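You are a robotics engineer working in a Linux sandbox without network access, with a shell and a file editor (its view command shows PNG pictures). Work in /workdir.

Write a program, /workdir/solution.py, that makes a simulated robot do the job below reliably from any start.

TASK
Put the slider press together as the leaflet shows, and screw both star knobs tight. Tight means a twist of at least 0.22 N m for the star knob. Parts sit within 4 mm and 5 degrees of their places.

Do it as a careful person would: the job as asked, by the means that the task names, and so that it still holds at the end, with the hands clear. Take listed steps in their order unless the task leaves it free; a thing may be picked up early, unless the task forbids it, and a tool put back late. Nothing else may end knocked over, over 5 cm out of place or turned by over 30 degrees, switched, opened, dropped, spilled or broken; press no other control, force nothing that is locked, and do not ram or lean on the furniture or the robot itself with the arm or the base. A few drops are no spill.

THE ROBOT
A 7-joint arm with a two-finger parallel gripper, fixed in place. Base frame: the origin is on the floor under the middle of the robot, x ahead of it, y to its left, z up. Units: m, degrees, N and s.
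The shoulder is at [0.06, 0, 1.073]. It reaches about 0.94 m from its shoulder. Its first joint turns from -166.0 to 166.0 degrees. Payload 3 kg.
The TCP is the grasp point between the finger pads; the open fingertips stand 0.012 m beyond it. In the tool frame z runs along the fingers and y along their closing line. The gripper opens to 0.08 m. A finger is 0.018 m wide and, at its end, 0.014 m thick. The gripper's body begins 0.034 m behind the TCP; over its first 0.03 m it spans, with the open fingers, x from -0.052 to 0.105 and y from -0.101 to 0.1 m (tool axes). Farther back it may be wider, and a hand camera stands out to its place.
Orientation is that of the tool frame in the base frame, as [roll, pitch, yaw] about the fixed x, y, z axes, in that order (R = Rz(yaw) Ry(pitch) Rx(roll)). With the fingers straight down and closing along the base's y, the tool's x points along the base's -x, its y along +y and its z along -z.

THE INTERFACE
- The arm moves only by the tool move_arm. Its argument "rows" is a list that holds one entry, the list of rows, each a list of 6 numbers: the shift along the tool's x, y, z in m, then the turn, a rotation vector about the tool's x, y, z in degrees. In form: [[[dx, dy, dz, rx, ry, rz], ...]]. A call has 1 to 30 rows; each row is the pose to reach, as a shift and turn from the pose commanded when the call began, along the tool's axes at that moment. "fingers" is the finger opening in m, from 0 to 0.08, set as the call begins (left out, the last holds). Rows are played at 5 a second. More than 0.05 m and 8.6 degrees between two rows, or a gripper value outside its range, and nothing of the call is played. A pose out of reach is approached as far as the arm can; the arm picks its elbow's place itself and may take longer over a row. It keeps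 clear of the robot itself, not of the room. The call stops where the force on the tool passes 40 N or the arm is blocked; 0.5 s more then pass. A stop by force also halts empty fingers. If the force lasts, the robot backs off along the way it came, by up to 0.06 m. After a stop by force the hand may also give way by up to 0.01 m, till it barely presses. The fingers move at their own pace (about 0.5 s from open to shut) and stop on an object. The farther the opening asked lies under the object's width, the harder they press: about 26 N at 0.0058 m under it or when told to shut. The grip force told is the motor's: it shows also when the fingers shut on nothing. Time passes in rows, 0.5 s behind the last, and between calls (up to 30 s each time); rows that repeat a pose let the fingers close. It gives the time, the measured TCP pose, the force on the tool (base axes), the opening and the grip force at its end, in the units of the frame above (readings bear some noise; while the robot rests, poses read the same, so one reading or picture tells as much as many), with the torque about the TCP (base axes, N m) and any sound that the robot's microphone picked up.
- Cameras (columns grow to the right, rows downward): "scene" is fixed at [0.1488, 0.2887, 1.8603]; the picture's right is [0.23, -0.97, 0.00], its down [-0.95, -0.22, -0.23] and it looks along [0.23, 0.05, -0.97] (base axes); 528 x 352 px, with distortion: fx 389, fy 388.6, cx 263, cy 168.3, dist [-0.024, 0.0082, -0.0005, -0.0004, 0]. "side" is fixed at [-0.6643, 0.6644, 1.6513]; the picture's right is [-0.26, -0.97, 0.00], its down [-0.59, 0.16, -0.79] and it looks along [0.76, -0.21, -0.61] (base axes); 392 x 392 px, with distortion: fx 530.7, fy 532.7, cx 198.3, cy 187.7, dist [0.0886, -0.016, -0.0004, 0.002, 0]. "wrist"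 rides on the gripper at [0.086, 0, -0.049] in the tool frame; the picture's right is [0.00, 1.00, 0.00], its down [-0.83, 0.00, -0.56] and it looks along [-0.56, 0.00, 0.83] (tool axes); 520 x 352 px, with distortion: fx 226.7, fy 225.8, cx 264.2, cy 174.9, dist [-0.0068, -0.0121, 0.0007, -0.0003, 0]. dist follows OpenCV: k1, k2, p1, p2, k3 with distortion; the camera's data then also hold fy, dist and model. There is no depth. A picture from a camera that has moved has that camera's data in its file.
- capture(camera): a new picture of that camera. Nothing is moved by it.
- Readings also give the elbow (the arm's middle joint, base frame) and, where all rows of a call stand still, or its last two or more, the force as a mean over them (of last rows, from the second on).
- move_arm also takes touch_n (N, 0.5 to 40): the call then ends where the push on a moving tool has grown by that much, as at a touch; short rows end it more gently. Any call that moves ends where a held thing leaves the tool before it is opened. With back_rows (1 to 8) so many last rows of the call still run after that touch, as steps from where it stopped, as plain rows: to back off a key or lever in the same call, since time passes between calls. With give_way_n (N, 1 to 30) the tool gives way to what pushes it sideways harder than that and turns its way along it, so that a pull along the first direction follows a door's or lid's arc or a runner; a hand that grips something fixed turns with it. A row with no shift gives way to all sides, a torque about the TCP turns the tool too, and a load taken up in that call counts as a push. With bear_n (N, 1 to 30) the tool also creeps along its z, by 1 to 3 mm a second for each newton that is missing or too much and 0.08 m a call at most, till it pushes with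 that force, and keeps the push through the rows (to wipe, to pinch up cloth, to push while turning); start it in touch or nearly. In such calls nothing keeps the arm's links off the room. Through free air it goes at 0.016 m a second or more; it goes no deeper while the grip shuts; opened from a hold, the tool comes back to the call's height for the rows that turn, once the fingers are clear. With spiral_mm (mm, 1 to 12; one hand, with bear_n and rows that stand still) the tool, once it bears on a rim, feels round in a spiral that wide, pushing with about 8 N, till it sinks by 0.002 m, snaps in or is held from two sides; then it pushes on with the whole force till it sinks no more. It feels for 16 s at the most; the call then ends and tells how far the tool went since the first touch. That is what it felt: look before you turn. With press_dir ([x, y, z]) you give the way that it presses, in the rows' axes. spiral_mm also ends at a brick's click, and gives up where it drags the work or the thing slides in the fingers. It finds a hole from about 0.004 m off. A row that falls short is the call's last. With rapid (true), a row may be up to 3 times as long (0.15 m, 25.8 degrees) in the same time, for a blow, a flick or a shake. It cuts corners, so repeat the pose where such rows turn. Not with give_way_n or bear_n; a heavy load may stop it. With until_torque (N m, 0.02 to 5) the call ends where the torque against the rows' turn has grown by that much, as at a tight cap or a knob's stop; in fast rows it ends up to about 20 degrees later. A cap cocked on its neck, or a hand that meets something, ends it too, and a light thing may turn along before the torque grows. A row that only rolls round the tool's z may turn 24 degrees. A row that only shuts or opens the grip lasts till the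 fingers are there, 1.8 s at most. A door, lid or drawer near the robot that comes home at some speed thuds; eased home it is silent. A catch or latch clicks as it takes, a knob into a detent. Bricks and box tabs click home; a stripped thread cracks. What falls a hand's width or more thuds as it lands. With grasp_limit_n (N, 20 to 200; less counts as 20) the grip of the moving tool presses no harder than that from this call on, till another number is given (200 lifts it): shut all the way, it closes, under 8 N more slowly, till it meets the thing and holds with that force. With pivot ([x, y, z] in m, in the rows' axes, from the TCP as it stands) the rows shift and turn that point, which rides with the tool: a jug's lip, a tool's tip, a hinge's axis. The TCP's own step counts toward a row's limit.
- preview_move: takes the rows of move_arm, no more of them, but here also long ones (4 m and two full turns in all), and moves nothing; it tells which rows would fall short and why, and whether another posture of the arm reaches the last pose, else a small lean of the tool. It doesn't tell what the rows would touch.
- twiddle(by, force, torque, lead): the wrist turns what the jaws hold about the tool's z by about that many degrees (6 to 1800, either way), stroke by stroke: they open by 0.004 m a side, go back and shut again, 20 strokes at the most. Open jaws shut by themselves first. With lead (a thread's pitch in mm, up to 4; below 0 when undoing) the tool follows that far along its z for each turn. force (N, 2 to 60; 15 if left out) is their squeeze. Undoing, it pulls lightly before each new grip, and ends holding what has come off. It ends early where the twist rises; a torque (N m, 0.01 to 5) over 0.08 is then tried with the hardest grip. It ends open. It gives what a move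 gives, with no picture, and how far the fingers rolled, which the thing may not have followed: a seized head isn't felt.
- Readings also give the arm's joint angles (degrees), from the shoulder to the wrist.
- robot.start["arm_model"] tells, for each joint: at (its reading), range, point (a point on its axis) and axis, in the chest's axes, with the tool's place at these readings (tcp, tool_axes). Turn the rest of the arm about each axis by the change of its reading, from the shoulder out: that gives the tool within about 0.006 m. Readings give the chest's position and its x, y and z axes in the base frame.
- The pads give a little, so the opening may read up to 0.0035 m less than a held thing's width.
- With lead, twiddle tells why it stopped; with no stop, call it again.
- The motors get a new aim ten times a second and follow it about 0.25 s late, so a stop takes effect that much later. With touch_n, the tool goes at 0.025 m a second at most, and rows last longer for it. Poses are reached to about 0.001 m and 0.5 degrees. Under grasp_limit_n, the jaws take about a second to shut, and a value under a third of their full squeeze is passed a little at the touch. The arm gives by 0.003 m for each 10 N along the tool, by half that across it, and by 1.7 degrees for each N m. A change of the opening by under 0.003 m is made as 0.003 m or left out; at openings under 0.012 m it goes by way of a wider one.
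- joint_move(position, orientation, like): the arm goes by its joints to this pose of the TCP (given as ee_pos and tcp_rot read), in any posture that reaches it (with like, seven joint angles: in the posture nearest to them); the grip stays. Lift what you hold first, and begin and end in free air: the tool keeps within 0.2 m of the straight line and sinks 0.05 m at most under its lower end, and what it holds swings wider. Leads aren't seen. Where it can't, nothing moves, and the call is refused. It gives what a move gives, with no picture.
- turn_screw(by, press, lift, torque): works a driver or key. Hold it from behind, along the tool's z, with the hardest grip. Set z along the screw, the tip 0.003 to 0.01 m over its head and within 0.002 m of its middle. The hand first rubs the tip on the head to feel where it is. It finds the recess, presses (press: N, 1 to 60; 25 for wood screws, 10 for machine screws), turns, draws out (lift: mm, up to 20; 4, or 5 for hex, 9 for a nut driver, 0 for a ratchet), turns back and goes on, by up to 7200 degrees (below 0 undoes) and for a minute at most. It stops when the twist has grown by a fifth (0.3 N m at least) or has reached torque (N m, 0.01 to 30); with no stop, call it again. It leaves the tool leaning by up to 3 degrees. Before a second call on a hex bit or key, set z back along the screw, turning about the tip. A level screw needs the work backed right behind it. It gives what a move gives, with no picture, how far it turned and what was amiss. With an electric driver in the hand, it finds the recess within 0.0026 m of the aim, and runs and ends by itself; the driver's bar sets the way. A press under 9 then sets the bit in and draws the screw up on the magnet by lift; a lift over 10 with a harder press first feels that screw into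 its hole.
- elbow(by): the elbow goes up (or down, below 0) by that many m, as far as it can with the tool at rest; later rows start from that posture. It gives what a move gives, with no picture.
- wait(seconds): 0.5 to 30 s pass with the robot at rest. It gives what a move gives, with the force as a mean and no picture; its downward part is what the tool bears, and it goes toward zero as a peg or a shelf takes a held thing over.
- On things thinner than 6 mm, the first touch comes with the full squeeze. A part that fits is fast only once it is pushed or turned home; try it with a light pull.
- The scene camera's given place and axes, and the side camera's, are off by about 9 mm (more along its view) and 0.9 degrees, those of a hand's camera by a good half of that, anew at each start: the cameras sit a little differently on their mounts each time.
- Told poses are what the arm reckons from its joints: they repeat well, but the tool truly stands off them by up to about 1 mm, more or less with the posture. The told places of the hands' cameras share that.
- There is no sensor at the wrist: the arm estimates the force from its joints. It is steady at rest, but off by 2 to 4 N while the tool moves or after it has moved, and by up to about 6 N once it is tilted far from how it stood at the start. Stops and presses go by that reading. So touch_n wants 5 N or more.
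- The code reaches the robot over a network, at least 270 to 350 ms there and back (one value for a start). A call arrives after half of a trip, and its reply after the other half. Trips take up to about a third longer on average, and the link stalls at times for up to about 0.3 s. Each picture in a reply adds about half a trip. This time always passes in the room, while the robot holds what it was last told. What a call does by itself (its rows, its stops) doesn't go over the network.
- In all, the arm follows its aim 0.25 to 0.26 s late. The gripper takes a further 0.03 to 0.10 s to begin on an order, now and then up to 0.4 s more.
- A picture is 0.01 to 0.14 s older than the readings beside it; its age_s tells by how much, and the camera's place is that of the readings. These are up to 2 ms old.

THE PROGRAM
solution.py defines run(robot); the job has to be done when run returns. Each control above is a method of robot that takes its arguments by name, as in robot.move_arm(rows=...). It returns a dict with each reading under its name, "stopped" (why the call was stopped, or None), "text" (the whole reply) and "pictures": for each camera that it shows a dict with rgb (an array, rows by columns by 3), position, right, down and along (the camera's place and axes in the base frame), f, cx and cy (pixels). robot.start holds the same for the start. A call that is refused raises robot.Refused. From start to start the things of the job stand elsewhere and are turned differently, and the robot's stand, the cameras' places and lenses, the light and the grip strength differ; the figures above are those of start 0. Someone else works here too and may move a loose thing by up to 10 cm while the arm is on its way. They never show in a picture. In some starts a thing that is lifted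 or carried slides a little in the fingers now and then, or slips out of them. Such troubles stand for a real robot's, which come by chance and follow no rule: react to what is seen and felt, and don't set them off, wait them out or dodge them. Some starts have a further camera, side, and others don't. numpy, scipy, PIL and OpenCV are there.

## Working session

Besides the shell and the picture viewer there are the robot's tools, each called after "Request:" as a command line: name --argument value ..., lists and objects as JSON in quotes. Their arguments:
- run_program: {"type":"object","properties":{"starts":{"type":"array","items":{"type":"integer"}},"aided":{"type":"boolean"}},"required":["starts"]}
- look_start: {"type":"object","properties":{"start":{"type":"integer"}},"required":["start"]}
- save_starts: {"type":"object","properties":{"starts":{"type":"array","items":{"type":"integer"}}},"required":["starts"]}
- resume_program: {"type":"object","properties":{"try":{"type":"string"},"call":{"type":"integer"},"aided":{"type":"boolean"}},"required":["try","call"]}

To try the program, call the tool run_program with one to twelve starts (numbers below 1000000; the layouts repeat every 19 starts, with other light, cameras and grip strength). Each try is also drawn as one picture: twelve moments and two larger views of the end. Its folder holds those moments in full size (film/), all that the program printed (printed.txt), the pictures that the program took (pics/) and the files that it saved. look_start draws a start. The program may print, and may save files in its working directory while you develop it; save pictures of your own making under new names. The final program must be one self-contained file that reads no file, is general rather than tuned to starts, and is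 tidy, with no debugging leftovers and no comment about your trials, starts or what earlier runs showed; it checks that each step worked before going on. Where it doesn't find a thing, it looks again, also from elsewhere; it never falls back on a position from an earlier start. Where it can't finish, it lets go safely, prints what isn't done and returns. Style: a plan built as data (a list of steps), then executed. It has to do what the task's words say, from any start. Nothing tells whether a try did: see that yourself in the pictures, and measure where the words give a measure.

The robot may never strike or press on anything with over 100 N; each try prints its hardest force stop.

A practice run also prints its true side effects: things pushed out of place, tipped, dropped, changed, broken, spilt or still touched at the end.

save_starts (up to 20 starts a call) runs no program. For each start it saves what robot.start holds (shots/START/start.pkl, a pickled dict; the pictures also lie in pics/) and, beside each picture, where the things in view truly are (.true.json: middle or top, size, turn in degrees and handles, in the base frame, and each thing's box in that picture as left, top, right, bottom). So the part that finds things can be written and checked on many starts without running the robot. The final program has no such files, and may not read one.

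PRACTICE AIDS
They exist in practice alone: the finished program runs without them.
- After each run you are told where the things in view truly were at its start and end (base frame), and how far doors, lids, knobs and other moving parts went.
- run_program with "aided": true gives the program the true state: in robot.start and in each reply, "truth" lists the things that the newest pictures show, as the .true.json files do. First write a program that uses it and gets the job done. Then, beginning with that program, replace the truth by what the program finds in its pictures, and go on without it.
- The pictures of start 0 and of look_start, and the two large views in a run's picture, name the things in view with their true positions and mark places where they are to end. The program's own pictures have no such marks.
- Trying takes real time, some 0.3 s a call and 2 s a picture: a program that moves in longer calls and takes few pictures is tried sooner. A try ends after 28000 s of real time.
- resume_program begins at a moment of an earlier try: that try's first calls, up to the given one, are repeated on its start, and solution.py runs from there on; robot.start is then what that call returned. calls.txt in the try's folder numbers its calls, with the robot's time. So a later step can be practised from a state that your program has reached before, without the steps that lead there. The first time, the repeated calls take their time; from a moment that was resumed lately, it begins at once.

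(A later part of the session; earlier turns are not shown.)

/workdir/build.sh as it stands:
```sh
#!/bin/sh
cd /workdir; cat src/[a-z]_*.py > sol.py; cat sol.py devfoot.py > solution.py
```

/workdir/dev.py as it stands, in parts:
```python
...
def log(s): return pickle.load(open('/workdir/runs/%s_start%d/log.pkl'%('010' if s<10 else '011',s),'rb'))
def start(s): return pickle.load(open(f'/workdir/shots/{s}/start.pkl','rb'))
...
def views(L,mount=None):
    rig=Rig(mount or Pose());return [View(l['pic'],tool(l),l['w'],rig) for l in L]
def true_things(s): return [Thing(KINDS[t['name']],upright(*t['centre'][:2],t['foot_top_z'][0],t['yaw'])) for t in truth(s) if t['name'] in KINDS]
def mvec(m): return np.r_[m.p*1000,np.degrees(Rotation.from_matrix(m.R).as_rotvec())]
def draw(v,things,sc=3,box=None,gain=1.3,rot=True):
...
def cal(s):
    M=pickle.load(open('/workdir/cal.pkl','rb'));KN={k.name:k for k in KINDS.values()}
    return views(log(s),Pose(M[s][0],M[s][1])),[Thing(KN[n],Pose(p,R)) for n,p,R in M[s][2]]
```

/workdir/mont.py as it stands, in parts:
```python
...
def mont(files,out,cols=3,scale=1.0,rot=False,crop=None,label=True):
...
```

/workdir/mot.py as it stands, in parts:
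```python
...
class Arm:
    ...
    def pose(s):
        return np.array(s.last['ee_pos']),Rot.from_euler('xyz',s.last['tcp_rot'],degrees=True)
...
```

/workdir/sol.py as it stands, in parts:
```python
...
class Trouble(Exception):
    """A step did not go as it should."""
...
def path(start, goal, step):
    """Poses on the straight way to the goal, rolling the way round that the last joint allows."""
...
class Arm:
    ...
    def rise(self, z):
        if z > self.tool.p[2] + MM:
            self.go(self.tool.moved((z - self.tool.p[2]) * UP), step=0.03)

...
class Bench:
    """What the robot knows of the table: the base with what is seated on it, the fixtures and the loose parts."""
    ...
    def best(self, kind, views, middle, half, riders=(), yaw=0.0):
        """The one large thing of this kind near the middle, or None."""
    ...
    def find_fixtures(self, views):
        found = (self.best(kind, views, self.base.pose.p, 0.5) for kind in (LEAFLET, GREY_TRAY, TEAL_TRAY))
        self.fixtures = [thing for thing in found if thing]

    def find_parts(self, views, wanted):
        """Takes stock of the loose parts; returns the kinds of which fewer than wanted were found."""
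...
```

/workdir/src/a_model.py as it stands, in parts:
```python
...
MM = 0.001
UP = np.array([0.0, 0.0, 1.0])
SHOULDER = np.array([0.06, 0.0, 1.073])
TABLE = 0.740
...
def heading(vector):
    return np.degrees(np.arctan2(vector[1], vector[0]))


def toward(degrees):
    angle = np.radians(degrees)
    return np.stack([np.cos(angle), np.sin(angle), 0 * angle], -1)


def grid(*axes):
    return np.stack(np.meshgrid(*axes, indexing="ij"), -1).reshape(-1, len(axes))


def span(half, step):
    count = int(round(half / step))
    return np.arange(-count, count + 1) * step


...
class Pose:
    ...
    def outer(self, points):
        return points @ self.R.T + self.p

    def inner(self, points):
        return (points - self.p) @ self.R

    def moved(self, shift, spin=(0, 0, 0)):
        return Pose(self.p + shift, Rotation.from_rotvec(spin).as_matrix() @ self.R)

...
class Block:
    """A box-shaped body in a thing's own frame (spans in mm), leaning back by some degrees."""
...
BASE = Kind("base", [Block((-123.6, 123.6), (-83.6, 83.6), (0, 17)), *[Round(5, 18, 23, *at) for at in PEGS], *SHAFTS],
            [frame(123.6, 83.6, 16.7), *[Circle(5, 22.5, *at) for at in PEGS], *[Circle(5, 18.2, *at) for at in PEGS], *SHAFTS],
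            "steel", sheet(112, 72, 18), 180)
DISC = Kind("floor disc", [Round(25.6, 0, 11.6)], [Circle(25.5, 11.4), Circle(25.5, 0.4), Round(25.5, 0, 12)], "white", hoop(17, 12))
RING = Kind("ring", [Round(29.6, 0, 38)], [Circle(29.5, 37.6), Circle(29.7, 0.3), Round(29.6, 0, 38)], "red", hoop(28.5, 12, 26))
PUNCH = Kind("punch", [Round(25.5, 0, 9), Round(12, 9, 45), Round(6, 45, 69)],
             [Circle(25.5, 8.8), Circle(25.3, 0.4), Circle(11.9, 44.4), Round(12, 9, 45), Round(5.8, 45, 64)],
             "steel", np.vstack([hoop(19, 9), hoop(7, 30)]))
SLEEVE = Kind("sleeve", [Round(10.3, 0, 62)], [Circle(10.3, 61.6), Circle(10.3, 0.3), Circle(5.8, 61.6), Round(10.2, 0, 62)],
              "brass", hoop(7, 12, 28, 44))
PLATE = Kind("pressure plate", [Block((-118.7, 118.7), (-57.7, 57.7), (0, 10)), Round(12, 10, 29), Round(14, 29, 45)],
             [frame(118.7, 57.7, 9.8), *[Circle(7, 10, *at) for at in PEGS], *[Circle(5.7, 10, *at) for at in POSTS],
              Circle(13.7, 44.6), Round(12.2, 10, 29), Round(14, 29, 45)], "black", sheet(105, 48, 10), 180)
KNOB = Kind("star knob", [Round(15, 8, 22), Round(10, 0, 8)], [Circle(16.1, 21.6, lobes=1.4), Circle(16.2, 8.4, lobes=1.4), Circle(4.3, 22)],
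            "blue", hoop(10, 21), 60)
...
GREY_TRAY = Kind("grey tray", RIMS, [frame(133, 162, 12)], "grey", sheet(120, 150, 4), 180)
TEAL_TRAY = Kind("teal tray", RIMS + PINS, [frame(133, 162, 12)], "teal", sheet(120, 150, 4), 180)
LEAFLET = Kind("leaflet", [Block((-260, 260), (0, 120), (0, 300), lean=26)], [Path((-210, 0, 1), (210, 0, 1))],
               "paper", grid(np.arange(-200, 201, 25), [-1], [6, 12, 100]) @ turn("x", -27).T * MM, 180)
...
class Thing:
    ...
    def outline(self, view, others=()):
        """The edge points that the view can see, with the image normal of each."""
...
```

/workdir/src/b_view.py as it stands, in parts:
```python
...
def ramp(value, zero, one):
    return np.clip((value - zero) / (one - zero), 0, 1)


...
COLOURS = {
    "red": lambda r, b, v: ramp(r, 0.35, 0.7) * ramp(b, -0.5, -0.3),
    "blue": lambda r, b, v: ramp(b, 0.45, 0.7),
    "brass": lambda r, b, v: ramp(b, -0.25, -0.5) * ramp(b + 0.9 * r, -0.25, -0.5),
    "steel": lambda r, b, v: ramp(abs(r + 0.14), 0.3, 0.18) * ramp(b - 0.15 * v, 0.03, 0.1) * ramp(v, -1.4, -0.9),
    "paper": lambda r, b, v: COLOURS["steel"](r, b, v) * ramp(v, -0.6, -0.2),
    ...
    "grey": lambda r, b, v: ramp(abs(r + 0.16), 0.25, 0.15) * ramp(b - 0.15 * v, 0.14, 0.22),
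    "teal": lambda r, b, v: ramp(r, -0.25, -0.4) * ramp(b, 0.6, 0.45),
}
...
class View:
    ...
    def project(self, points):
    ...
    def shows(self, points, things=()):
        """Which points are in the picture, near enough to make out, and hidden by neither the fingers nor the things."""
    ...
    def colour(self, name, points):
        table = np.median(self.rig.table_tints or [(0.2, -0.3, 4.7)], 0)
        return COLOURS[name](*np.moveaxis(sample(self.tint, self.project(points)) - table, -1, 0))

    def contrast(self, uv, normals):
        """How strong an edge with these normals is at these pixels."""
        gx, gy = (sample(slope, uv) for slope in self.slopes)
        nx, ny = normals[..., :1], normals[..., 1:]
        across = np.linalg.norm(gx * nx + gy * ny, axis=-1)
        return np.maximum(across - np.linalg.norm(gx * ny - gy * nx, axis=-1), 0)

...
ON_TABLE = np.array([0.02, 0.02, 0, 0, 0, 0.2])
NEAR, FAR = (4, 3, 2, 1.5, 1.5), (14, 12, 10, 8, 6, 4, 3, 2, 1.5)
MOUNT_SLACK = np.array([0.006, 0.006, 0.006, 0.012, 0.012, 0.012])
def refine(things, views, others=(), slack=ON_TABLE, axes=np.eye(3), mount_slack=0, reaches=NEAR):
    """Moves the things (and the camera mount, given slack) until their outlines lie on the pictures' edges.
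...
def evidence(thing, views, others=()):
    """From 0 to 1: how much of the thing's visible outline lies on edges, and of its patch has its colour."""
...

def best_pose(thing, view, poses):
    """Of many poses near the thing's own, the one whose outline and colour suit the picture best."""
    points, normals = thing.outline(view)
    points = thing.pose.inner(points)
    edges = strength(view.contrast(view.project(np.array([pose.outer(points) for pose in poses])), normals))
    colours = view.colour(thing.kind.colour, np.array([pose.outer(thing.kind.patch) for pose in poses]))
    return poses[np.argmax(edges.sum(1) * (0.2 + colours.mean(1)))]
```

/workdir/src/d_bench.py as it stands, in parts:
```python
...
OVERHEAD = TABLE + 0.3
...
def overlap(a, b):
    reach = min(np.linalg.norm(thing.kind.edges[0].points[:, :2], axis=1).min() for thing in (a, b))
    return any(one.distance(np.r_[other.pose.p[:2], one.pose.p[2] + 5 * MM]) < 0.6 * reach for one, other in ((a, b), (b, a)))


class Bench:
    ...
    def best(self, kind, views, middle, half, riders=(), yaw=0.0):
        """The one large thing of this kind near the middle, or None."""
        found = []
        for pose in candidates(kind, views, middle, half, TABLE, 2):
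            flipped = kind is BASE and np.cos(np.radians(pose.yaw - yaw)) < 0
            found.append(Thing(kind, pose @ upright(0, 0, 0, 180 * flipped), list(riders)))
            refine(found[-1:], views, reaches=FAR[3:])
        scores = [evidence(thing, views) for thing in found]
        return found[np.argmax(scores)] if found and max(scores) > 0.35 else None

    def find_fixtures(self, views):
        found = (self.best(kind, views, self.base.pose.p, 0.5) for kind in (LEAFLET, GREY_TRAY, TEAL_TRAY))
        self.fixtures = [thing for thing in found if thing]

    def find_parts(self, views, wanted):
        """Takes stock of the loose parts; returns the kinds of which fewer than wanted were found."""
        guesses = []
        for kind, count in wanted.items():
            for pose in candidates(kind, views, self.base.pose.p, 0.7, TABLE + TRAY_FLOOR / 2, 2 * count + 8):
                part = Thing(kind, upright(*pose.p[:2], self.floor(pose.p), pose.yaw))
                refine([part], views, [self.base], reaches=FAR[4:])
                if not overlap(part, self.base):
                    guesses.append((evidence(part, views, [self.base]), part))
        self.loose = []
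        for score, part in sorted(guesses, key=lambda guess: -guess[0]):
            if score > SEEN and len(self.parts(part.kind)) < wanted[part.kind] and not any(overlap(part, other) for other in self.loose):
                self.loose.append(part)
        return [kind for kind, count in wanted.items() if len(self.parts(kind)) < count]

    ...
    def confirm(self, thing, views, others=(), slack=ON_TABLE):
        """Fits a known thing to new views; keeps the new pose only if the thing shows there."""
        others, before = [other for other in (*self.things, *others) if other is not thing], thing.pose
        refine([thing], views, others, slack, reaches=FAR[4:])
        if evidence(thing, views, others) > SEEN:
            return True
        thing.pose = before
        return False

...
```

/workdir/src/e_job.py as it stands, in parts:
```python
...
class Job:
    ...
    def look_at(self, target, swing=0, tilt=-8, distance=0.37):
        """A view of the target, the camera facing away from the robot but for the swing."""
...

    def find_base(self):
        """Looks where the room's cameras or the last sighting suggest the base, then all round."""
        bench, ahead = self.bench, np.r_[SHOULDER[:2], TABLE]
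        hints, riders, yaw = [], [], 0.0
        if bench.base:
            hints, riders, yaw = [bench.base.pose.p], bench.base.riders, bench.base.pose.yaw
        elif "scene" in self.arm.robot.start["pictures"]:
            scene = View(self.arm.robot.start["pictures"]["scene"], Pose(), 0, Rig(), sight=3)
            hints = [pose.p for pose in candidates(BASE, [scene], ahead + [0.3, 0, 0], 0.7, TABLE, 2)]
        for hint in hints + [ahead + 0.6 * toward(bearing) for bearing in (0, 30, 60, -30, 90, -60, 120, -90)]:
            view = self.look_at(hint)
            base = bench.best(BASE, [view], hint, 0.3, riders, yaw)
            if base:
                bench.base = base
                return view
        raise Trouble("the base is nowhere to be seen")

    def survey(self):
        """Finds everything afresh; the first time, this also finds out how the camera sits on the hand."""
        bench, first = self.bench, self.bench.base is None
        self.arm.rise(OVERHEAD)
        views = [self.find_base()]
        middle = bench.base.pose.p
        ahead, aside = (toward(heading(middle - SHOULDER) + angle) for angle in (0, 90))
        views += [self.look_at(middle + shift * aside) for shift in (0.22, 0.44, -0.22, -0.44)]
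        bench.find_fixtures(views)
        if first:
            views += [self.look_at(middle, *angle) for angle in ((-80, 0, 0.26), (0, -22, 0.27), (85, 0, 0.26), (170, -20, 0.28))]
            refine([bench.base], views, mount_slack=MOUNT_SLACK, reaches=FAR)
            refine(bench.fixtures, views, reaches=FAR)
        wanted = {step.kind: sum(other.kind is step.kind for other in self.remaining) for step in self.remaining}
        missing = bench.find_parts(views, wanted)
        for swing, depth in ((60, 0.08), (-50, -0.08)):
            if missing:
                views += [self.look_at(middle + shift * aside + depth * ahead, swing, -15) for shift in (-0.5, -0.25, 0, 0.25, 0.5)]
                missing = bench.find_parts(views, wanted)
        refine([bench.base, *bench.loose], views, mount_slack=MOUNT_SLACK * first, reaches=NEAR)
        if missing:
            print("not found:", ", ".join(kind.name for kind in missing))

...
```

```bash
cd /workdir; python3 - <<'E'
s=open('src/b_view.py').read()
s=s.replace('''    "teal": lambda r, b, v: ramp(r, -0.25, -0.4) * ramp(b, 0.6, 0.45),''','''    "teal": lambda r, b, v: np.maximum(ramp(r, -0.25, -0.4) * ramp(b, 0.6, 0.45), 0.6 * COLOURS["black"](r, b, v)),''')
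open('src/b_view.py','w').write(s)
E
./build.sh; cat > /tmp/d5.py <<'E'
import sys,time;sys.path.insert(0,'/workdir')
from dev import *
ims=[]
for s in (2,14,18,5,3):
    T=true_things(s);tb=[t for t in T if t.kind is BASE][0]
    V=views(log(s));B=Bench();B.base=B.best(BASE,[V[2]],tb.pose.p+[.05,0,0],.3);V=V[:9]
    refine([B.base],V,mount_slack=MOUNT_SLACK,reaches=FAR);B.find_fixtures(V);print(s,np.array([evidence(t,V) for t in B.fixtures]))
    miss=B.find_parts(V,{DISC:4,RING:4,PUNCH:4,SLEEVE:2,PLATE:1,KNOB:2})
    refine([B.base,*B.loose],V,mount_slack=MOUNT_SLACK)
    for t in B.loose:
        if t.kind is KNOB: continue
        u=min([u for u in T if u.kind is t.kind],key=lambda u:np.linalg.norm(t.pose.p-u.pose.p));d=(t.pose.p-u.pose.p)*1000
        if np.linalg.norm(d)>3: print('  ',t.kind.name,u.pose.p*1000,d)
    ims+=[draw(V[i],B.things,1) for i in (0,1,3)]
mont(ims,'v/a.png',3)
E
python3 /tmp/d5.py
```

```text
2 [0.89 0.89 0.87]
   ring [148. 461. 744.] [ 2.71 -1.61  0.  ]
   ring [250. 682. 744.] [ 2.67 -1.78  0.  ]
14 [0.79 0.88 0.81]
18 [0.83 0.73 0.8 ]
5 [0.95 0.7  0.74]
   floor disc [148. 601. 744.] [ 2.74 -2.78  0.  ]
   floor disc [185. 525. 744.] [ 2.24 -2.89  0.  ]
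   sleeve [546. 172. 744.] [ 1.03 -3.09  0.  ]
   ring [127. 724. 740.] [ 2.68 -2.42  0.  ]
   ring [308. 551. 744.] [ 1.54 -2.67  0.  ]
   sleeve [732. -25. 740.] [ 0.4  -3.72  0.  ]
   ring [303. 664. 744.] [ 2.48 -2.61  0.  ]
   punch [380. 623. 744.] [ 1.49 -2.65  0.  ]
   floor disc [249. 610. 744.] [ 1.48 -3.37  0.  ]
   pressure plate [734. 244. 744.] [ 1.29 -3.82  0.  ]
   ring [262. 740. 744.] [ 2.69 -2.16  0.  ]
   punch [595. 225. 744.] [ 1.18 -3.43  0.  ]
   punch [656. 168. 744.] [ 0.71 -3.53  0.  ]
   punch [815.  63. 740.] [ 0.09 -4.02  0.  ]
3 [0.85 0.87 0.84]
```

View /workdir/v/a.png

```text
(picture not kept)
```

```bash
cd /workdir; python3 - <<'E'
s=open('src/b_view.py').read()
a=s.index('def best_pose')
s=s[:a]+'''def align(thing, views, poses, others=()):
    """Gives the thing that one of many poses near its own whose outline and colour suit the pictures best."""
    places, axes = np.array([pose.p for pose in poses])[:, None], np.array([pose.R.T for pose in poses])
    edges, colours = np.zeros(len(poses)), [np.zeros((len(poses), 1))]
    for view in views:
        points, normals = thing.outline(view, others)
        if len(points):
            edges += np.sqrt(view.contrast(view.project(thing.pose.inner(points) @ axes + places), normals).clip(0, 0.2)).sum(1)
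            seen = view.shows(thing.pose.outer(thing.kind.patch), others)
            colours.append(view.colour(thing.kind.colour, thing.kind.patch[seen] @ axes + places))
    thing.pose = poses[np.argmax(edges * (0.3 + np.hstack(colours).mean(1)))]


def settle(thing, views, others=(), slack=ON_TABLE):
    """Fits a standing thing that is known to within some 6 mm."""
    yaws = {0: [0], 60: span(25, 5)}.get(thing.kind.period, span(1.5, 0.5))
    shifts = span(6 * MM, (1.5 if thing.kind.period else 1) * MM)
    align(thing, views, [thing.pose.moved([x, y, 0], np.radians(yaw) * UP) for x, y, yaw in grid(shifts, shifts, yaws)], others)
    refine([thing], views, others, slack, reaches=NEAR[1:])
'''
open('src/b_view.py','w').write(s)
s=open('src/d_bench.py').read()
s=s.replace("refine(found[-1:], views, reaches=FAR[3:])","settle(found[-1], views)")
s=s.replace("refine([part], views, [self.base], reaches=FAR[4:])\n                if not overlap(part, self.base):\n","if not overlap(part, self.base):\n                    settle(part, views, [self.base])\n")
s=s.replace("refine([thing], views, others, slack, reaches=FAR[4:])","settle(thing, views, others, slack)")
s=s.replace('''    def find_fixtures(self, views):
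        found = (self.best(kind, views, self.base.pose.p, 0.5) for kind in (LEAFLET, GREY_TRAY, TEAL_TRAY))''','''    def find_fixtures(self, views, kinds=(LEAFLET, GREY_TRAY, TEAL_TRAY)):
        found = (self.best(kind, views, self.base.pose.p, 0.5) for kind in kinds)''')
open('src/d_bench.py','w').write(s)
s=open('src/a_model.py').read()
s=s.replace("Block((-260, 260), (0, 120)","Block((-300, 300), (0, 120)")
open('src/a_model.py','w').write(s)
s=open('src/e_job.py').read()
a=s.index('    def find_base');b=s.index("        wanted = {")
s=s[:a]+'''    def find_base(self):
        """Looks for the base where it last was, then bearing by bearing all round; returns the view that shows it."""
        bench, known = self.bench, self.bench.base
        spots = [np.r_[SHOULDER[:2], TABLE] + 0.6 * toward(bearing) for bearing in (0, 35, 70, -35, 105, -70, 18, 52)]
        for spot in ([known.pose.p] if known else []) + spots:
            view = self.look_at(spot)
            base = bench.best(BASE, [view], spot, 0.25, *((known.riders, known.pose.yaw) if known else ()))
            if base:
                bench.base = base
                return view
        raise Trouble("the base is nowhere to be seen")

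    def survey(self):
        """Finds everything afresh; the first time, this also finds out how the camera sits on the hand."""
        bench, first = self.bench, self.bench.base is None
        self.arm.rise(OVERHEAD)
        views = [self.find_base()]
        middle = bench.base.pose.p
        ahead, aside = (toward(heading(middle - SHOULDER) + angle) for angle in (0, 90))
        views += [self.look_at(middle + shift * aside) for shift in (-0.44, -0.22, 0.02, 0.22, 0.44)]
        if first:
            bench.find_fixtures(views, [LEAFLET])
            views += [self.look_at(middle, *angle) for angle in ((-80, 0, 0.26), (0, -22, 0.27), (85, 0, 0.26), (170, -20, 0.28))]
            refine([bench.base], views, mount_slack=MOUNT_SLACK, reaches=FAR)
        bench.find_fixtures(views)
'''+s[b:]
open('src/e_job.py','w').write(s)
E
./build.sh; cat > /tmp/d4.py <<'E'
import sys,time;sys.path.insert(0,'/workdir')
from dev import *
for s in range(int(sys.argv[1]),19,2):
    t0=time.time();st=start(s);T=true_things(s);tb=[t for t in T if t.kind is BASE][0]
    V=views(log(s));B=Bench();o='off-centre %s'%[bool(B.best(BASE,[V[i]],tb.pose.p+[.05,0,0],.3)) for i in (1,3)]
    B.base=B.best(BASE,[V[2]],tb.pose.p+[.05,0,0],.3);o+=' base %.1f ev %.2f'%(np.linalg.norm(B.base.pose.p-tb.pose.p)*1000,evidence(B.base,[V[2]]))
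    B.find_fixtures(V[:5],[LEAFLET]);o+=' fix %s'%np.array([evidence(t,V[:5]) for t in B.fixtures]);V=V[:9]
    refine([B.base],V,mount_slack=MOUNT_SLACK,reaches=FAR);B.find_fixtures(V);o+=' %s'%np.array([evidence(t,V) for t in B.fixtures])
    miss=B.find_parts(V,{DISC:4,RING:4,PUNCH:4,SLEEVE:2,PLATE:1,KNOB:2})
    refine([B.base,*B.loose],V,mount_slack=MOUNT_SLACK)
    e=[min(np.linalg.norm(t.pose.p-u.pose.p) for u in T if u.kind is t.kind)*1000 for t in B.loose if t.kind is not KNOB]
    print(s,o,'miss',[k.name for k in miss],'maxerr %.1f'%max(e),'minev %.2f'%min(evidence(t,V,B.things) for t in B.loose),mvec(V[0].rig.mount)-mvec(cal(s)[0][0].rig.mount),'%.0fs'%(time.time()-t0),flush=True)
    pickle.dump([(t.kind.name,t.pose.p,t.pose.R) for t in B.things],open(f'/workdir/v/bench{s}.pkl','wb'))
E
export OMP_NUM_THREADS=1 OPENBLAS_NUM_THREADS=1; python3 /tmp/d4.py 0 > /tmp/o0 2>&1 & python3 /tmp/d4.py 1 > /tmp/o1 2>&1; wait; cat /tmp/o0 /tmp/o1
```

```text
0 off-centre [True, True] base 4.4 ev 0.71 fix [0.86] [0.83 0.91 0.88] miss [] maxerr 1.3 minev 0.70 [ 0.08  0.25  0.    0.04 -0.02 -0.  ] 23s
2 off-centre [True, True] base 7.0 ev 0.47 fix [0.87] [0.91 0.88 0.89] miss [] maxerr 3.1 minev 0.62 [ 0.12 -0.06  0.12 -0.01 -0.02  0.  ] 22s
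4 off-centre [True, True] base 3.1 ev 0.72 fix [0.57] [0.92 0.87 0.86] miss [] maxerr 3.3 minev 0.57 [ 0.16  0.18 -0.08  0.04 -0.03  0.  ] 21s
6 off-centre [True, True] base 5.0 ev 0.73 fix [0.57] [0.88 0.89 0.91] miss [] maxerr 1.7 minev 0.69 [ 0.13  0.23 -0.    0.04 -0.02  0.  ] 22s
8 off-centre [True, True] base 8.4 ev 0.80 fix [0.67] [0.92 0.87 0.87] miss [] maxerr 1.5 minev 0.69 [ 0.02  0.09  0.01  0.02 -0.01 -0.  ] 22s
10 off-centre [True, True] base 7.6 ev 0.72 fix [0.58] [0.91 0.89 0.87] miss [] maxerr 2.0 minev 0.60 [-0.05  0.22  0.15  0.04 -0.    0.  ] 22s
12 off-centre [True, True] base 3.7 ev 0.68 fix [0.65] [0.95 0.9  0.9 ] miss [] maxerr 1.6 minev 0.69 [-0.02  0.06  0.08  0.01 -0.01  0.  ] 22s
14 off-centre [True, True] base 9.6 ev 0.69 fix [0.52] [0.85 0.85 0.83] miss [] maxerr 2.4 minev 0.63 [-0.03  0.07  0.11  0.01 -0.   -0.  ] 22s
16 off-centre [True, True] base 8.2 ev 0.82 fix [0.62] [0.95 0.9  0.81] miss [] maxerr 3.0 minev 0.67 [-0.08  0.17  0.03  0.02 -0.   -0.  ] 23s
18 off-centre [True, True] base 4.0 ev 0.69 fix [0.89] [0.84 0.84 0.82] miss [] maxerr 2.6 minev 0.56 [ 0.04  0.03  0.03  0.01 -0.01  0.01] 23s
1 off-centre [True, True] base 6.5 ev 0.75 fix [0.72] [0.92 0.88 0.87] miss [] maxerr 2.0 minev 0.54 [ 0.24  0.04 -0.    0.01 -0.03 -0.01] 23s
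3 off-centre [True, True] base 4.7 ev 0.56 fix [0.67] [0.88 0.88 0.84] miss [] maxerr 1.8 minev 0.54 [ 0.14  0.03  0.01 -0.01 -0.02 -0.  ] 21s
5 off-centre [True, True] base 11.2 ev 0.77 fix [0.79] [0.95 0.89 0.77] miss [] maxerr 4.0 minev 0.62 [ 0.02  0.44  0.22  0.08 -0.02  0.  ] 21s
7 off-centre [True, True] base 5.1 ev 0.79 fix [0.58] [0.92 0.9  0.84] miss [] maxerr 2.3 minev 0.67 [ 0.02  0.27 -0.05  0.05 -0.02  0.01] 21s
9 off-centre [True, True] base 5.9 ev 0.62 fix [0.78] [0.84 0.88 0.78] miss [] maxerr 1.3 minev 0.54 [ 0.17  0.28 -0.06  0.05 -0.03 -0.01] 21s
11 off-centre [True, True] base 9.1 ev 0.80 fix [0.73] [0.95 0.87 0.85] miss [] maxerr 3.2 minev 0.67 [ 0.12  0.28 -0.05  0.05 -0.03 -0.  ] 21s
13 off-centre [True, True] base 4.7 ev 0.82 fix [0.71] [0.94 0.93 0.88] miss [] maxerr 5.2 minev 0.61 [ 0.04  0.39 -0.03  0.07 -0.02  0.01] 22s
15 off-centre [True, True] base 2.4 ev 0.68 fix [0.84] [0.94 0.88 0.89] miss [] maxerr 1.8 minev 0.62 [ 0.12  0.06 -0.05  0.   -0.02 -0.  ] 22s
17 off-centre [True, True] base 2.8 ev 0.61 fix [0.83] [0.92 0.84 0.83] miss [] maxerr 2.1 minev 0.65 [ 0.19  0.17 -0.01  0.03 -0.03 -0.01] 23s
```

```bash
cd /workdir; ls; cat build.sh; wc -l src/*.py
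```

```text
ba.py
build.sh
cal.pkl
dev.py
devfoot.py
g1.py
g2.py
g3.py
g4.py
geo.py
h0.pkl
lib0.py
mont.py
mot.py
pics
runs
shots
sol.py
solution.py
src
start0
v
x0.pkl
#!/bin/sh
cd /workdir; cat src/[a-z]_*.py > sol.py; cat sol.py devfoot.py > solution.py
  236 src/a_model.py
  225 src/b_view.py
  112 src/c_arm.py
   99 src/d_bench.py
  267 src/e_job.py
  939 total
```

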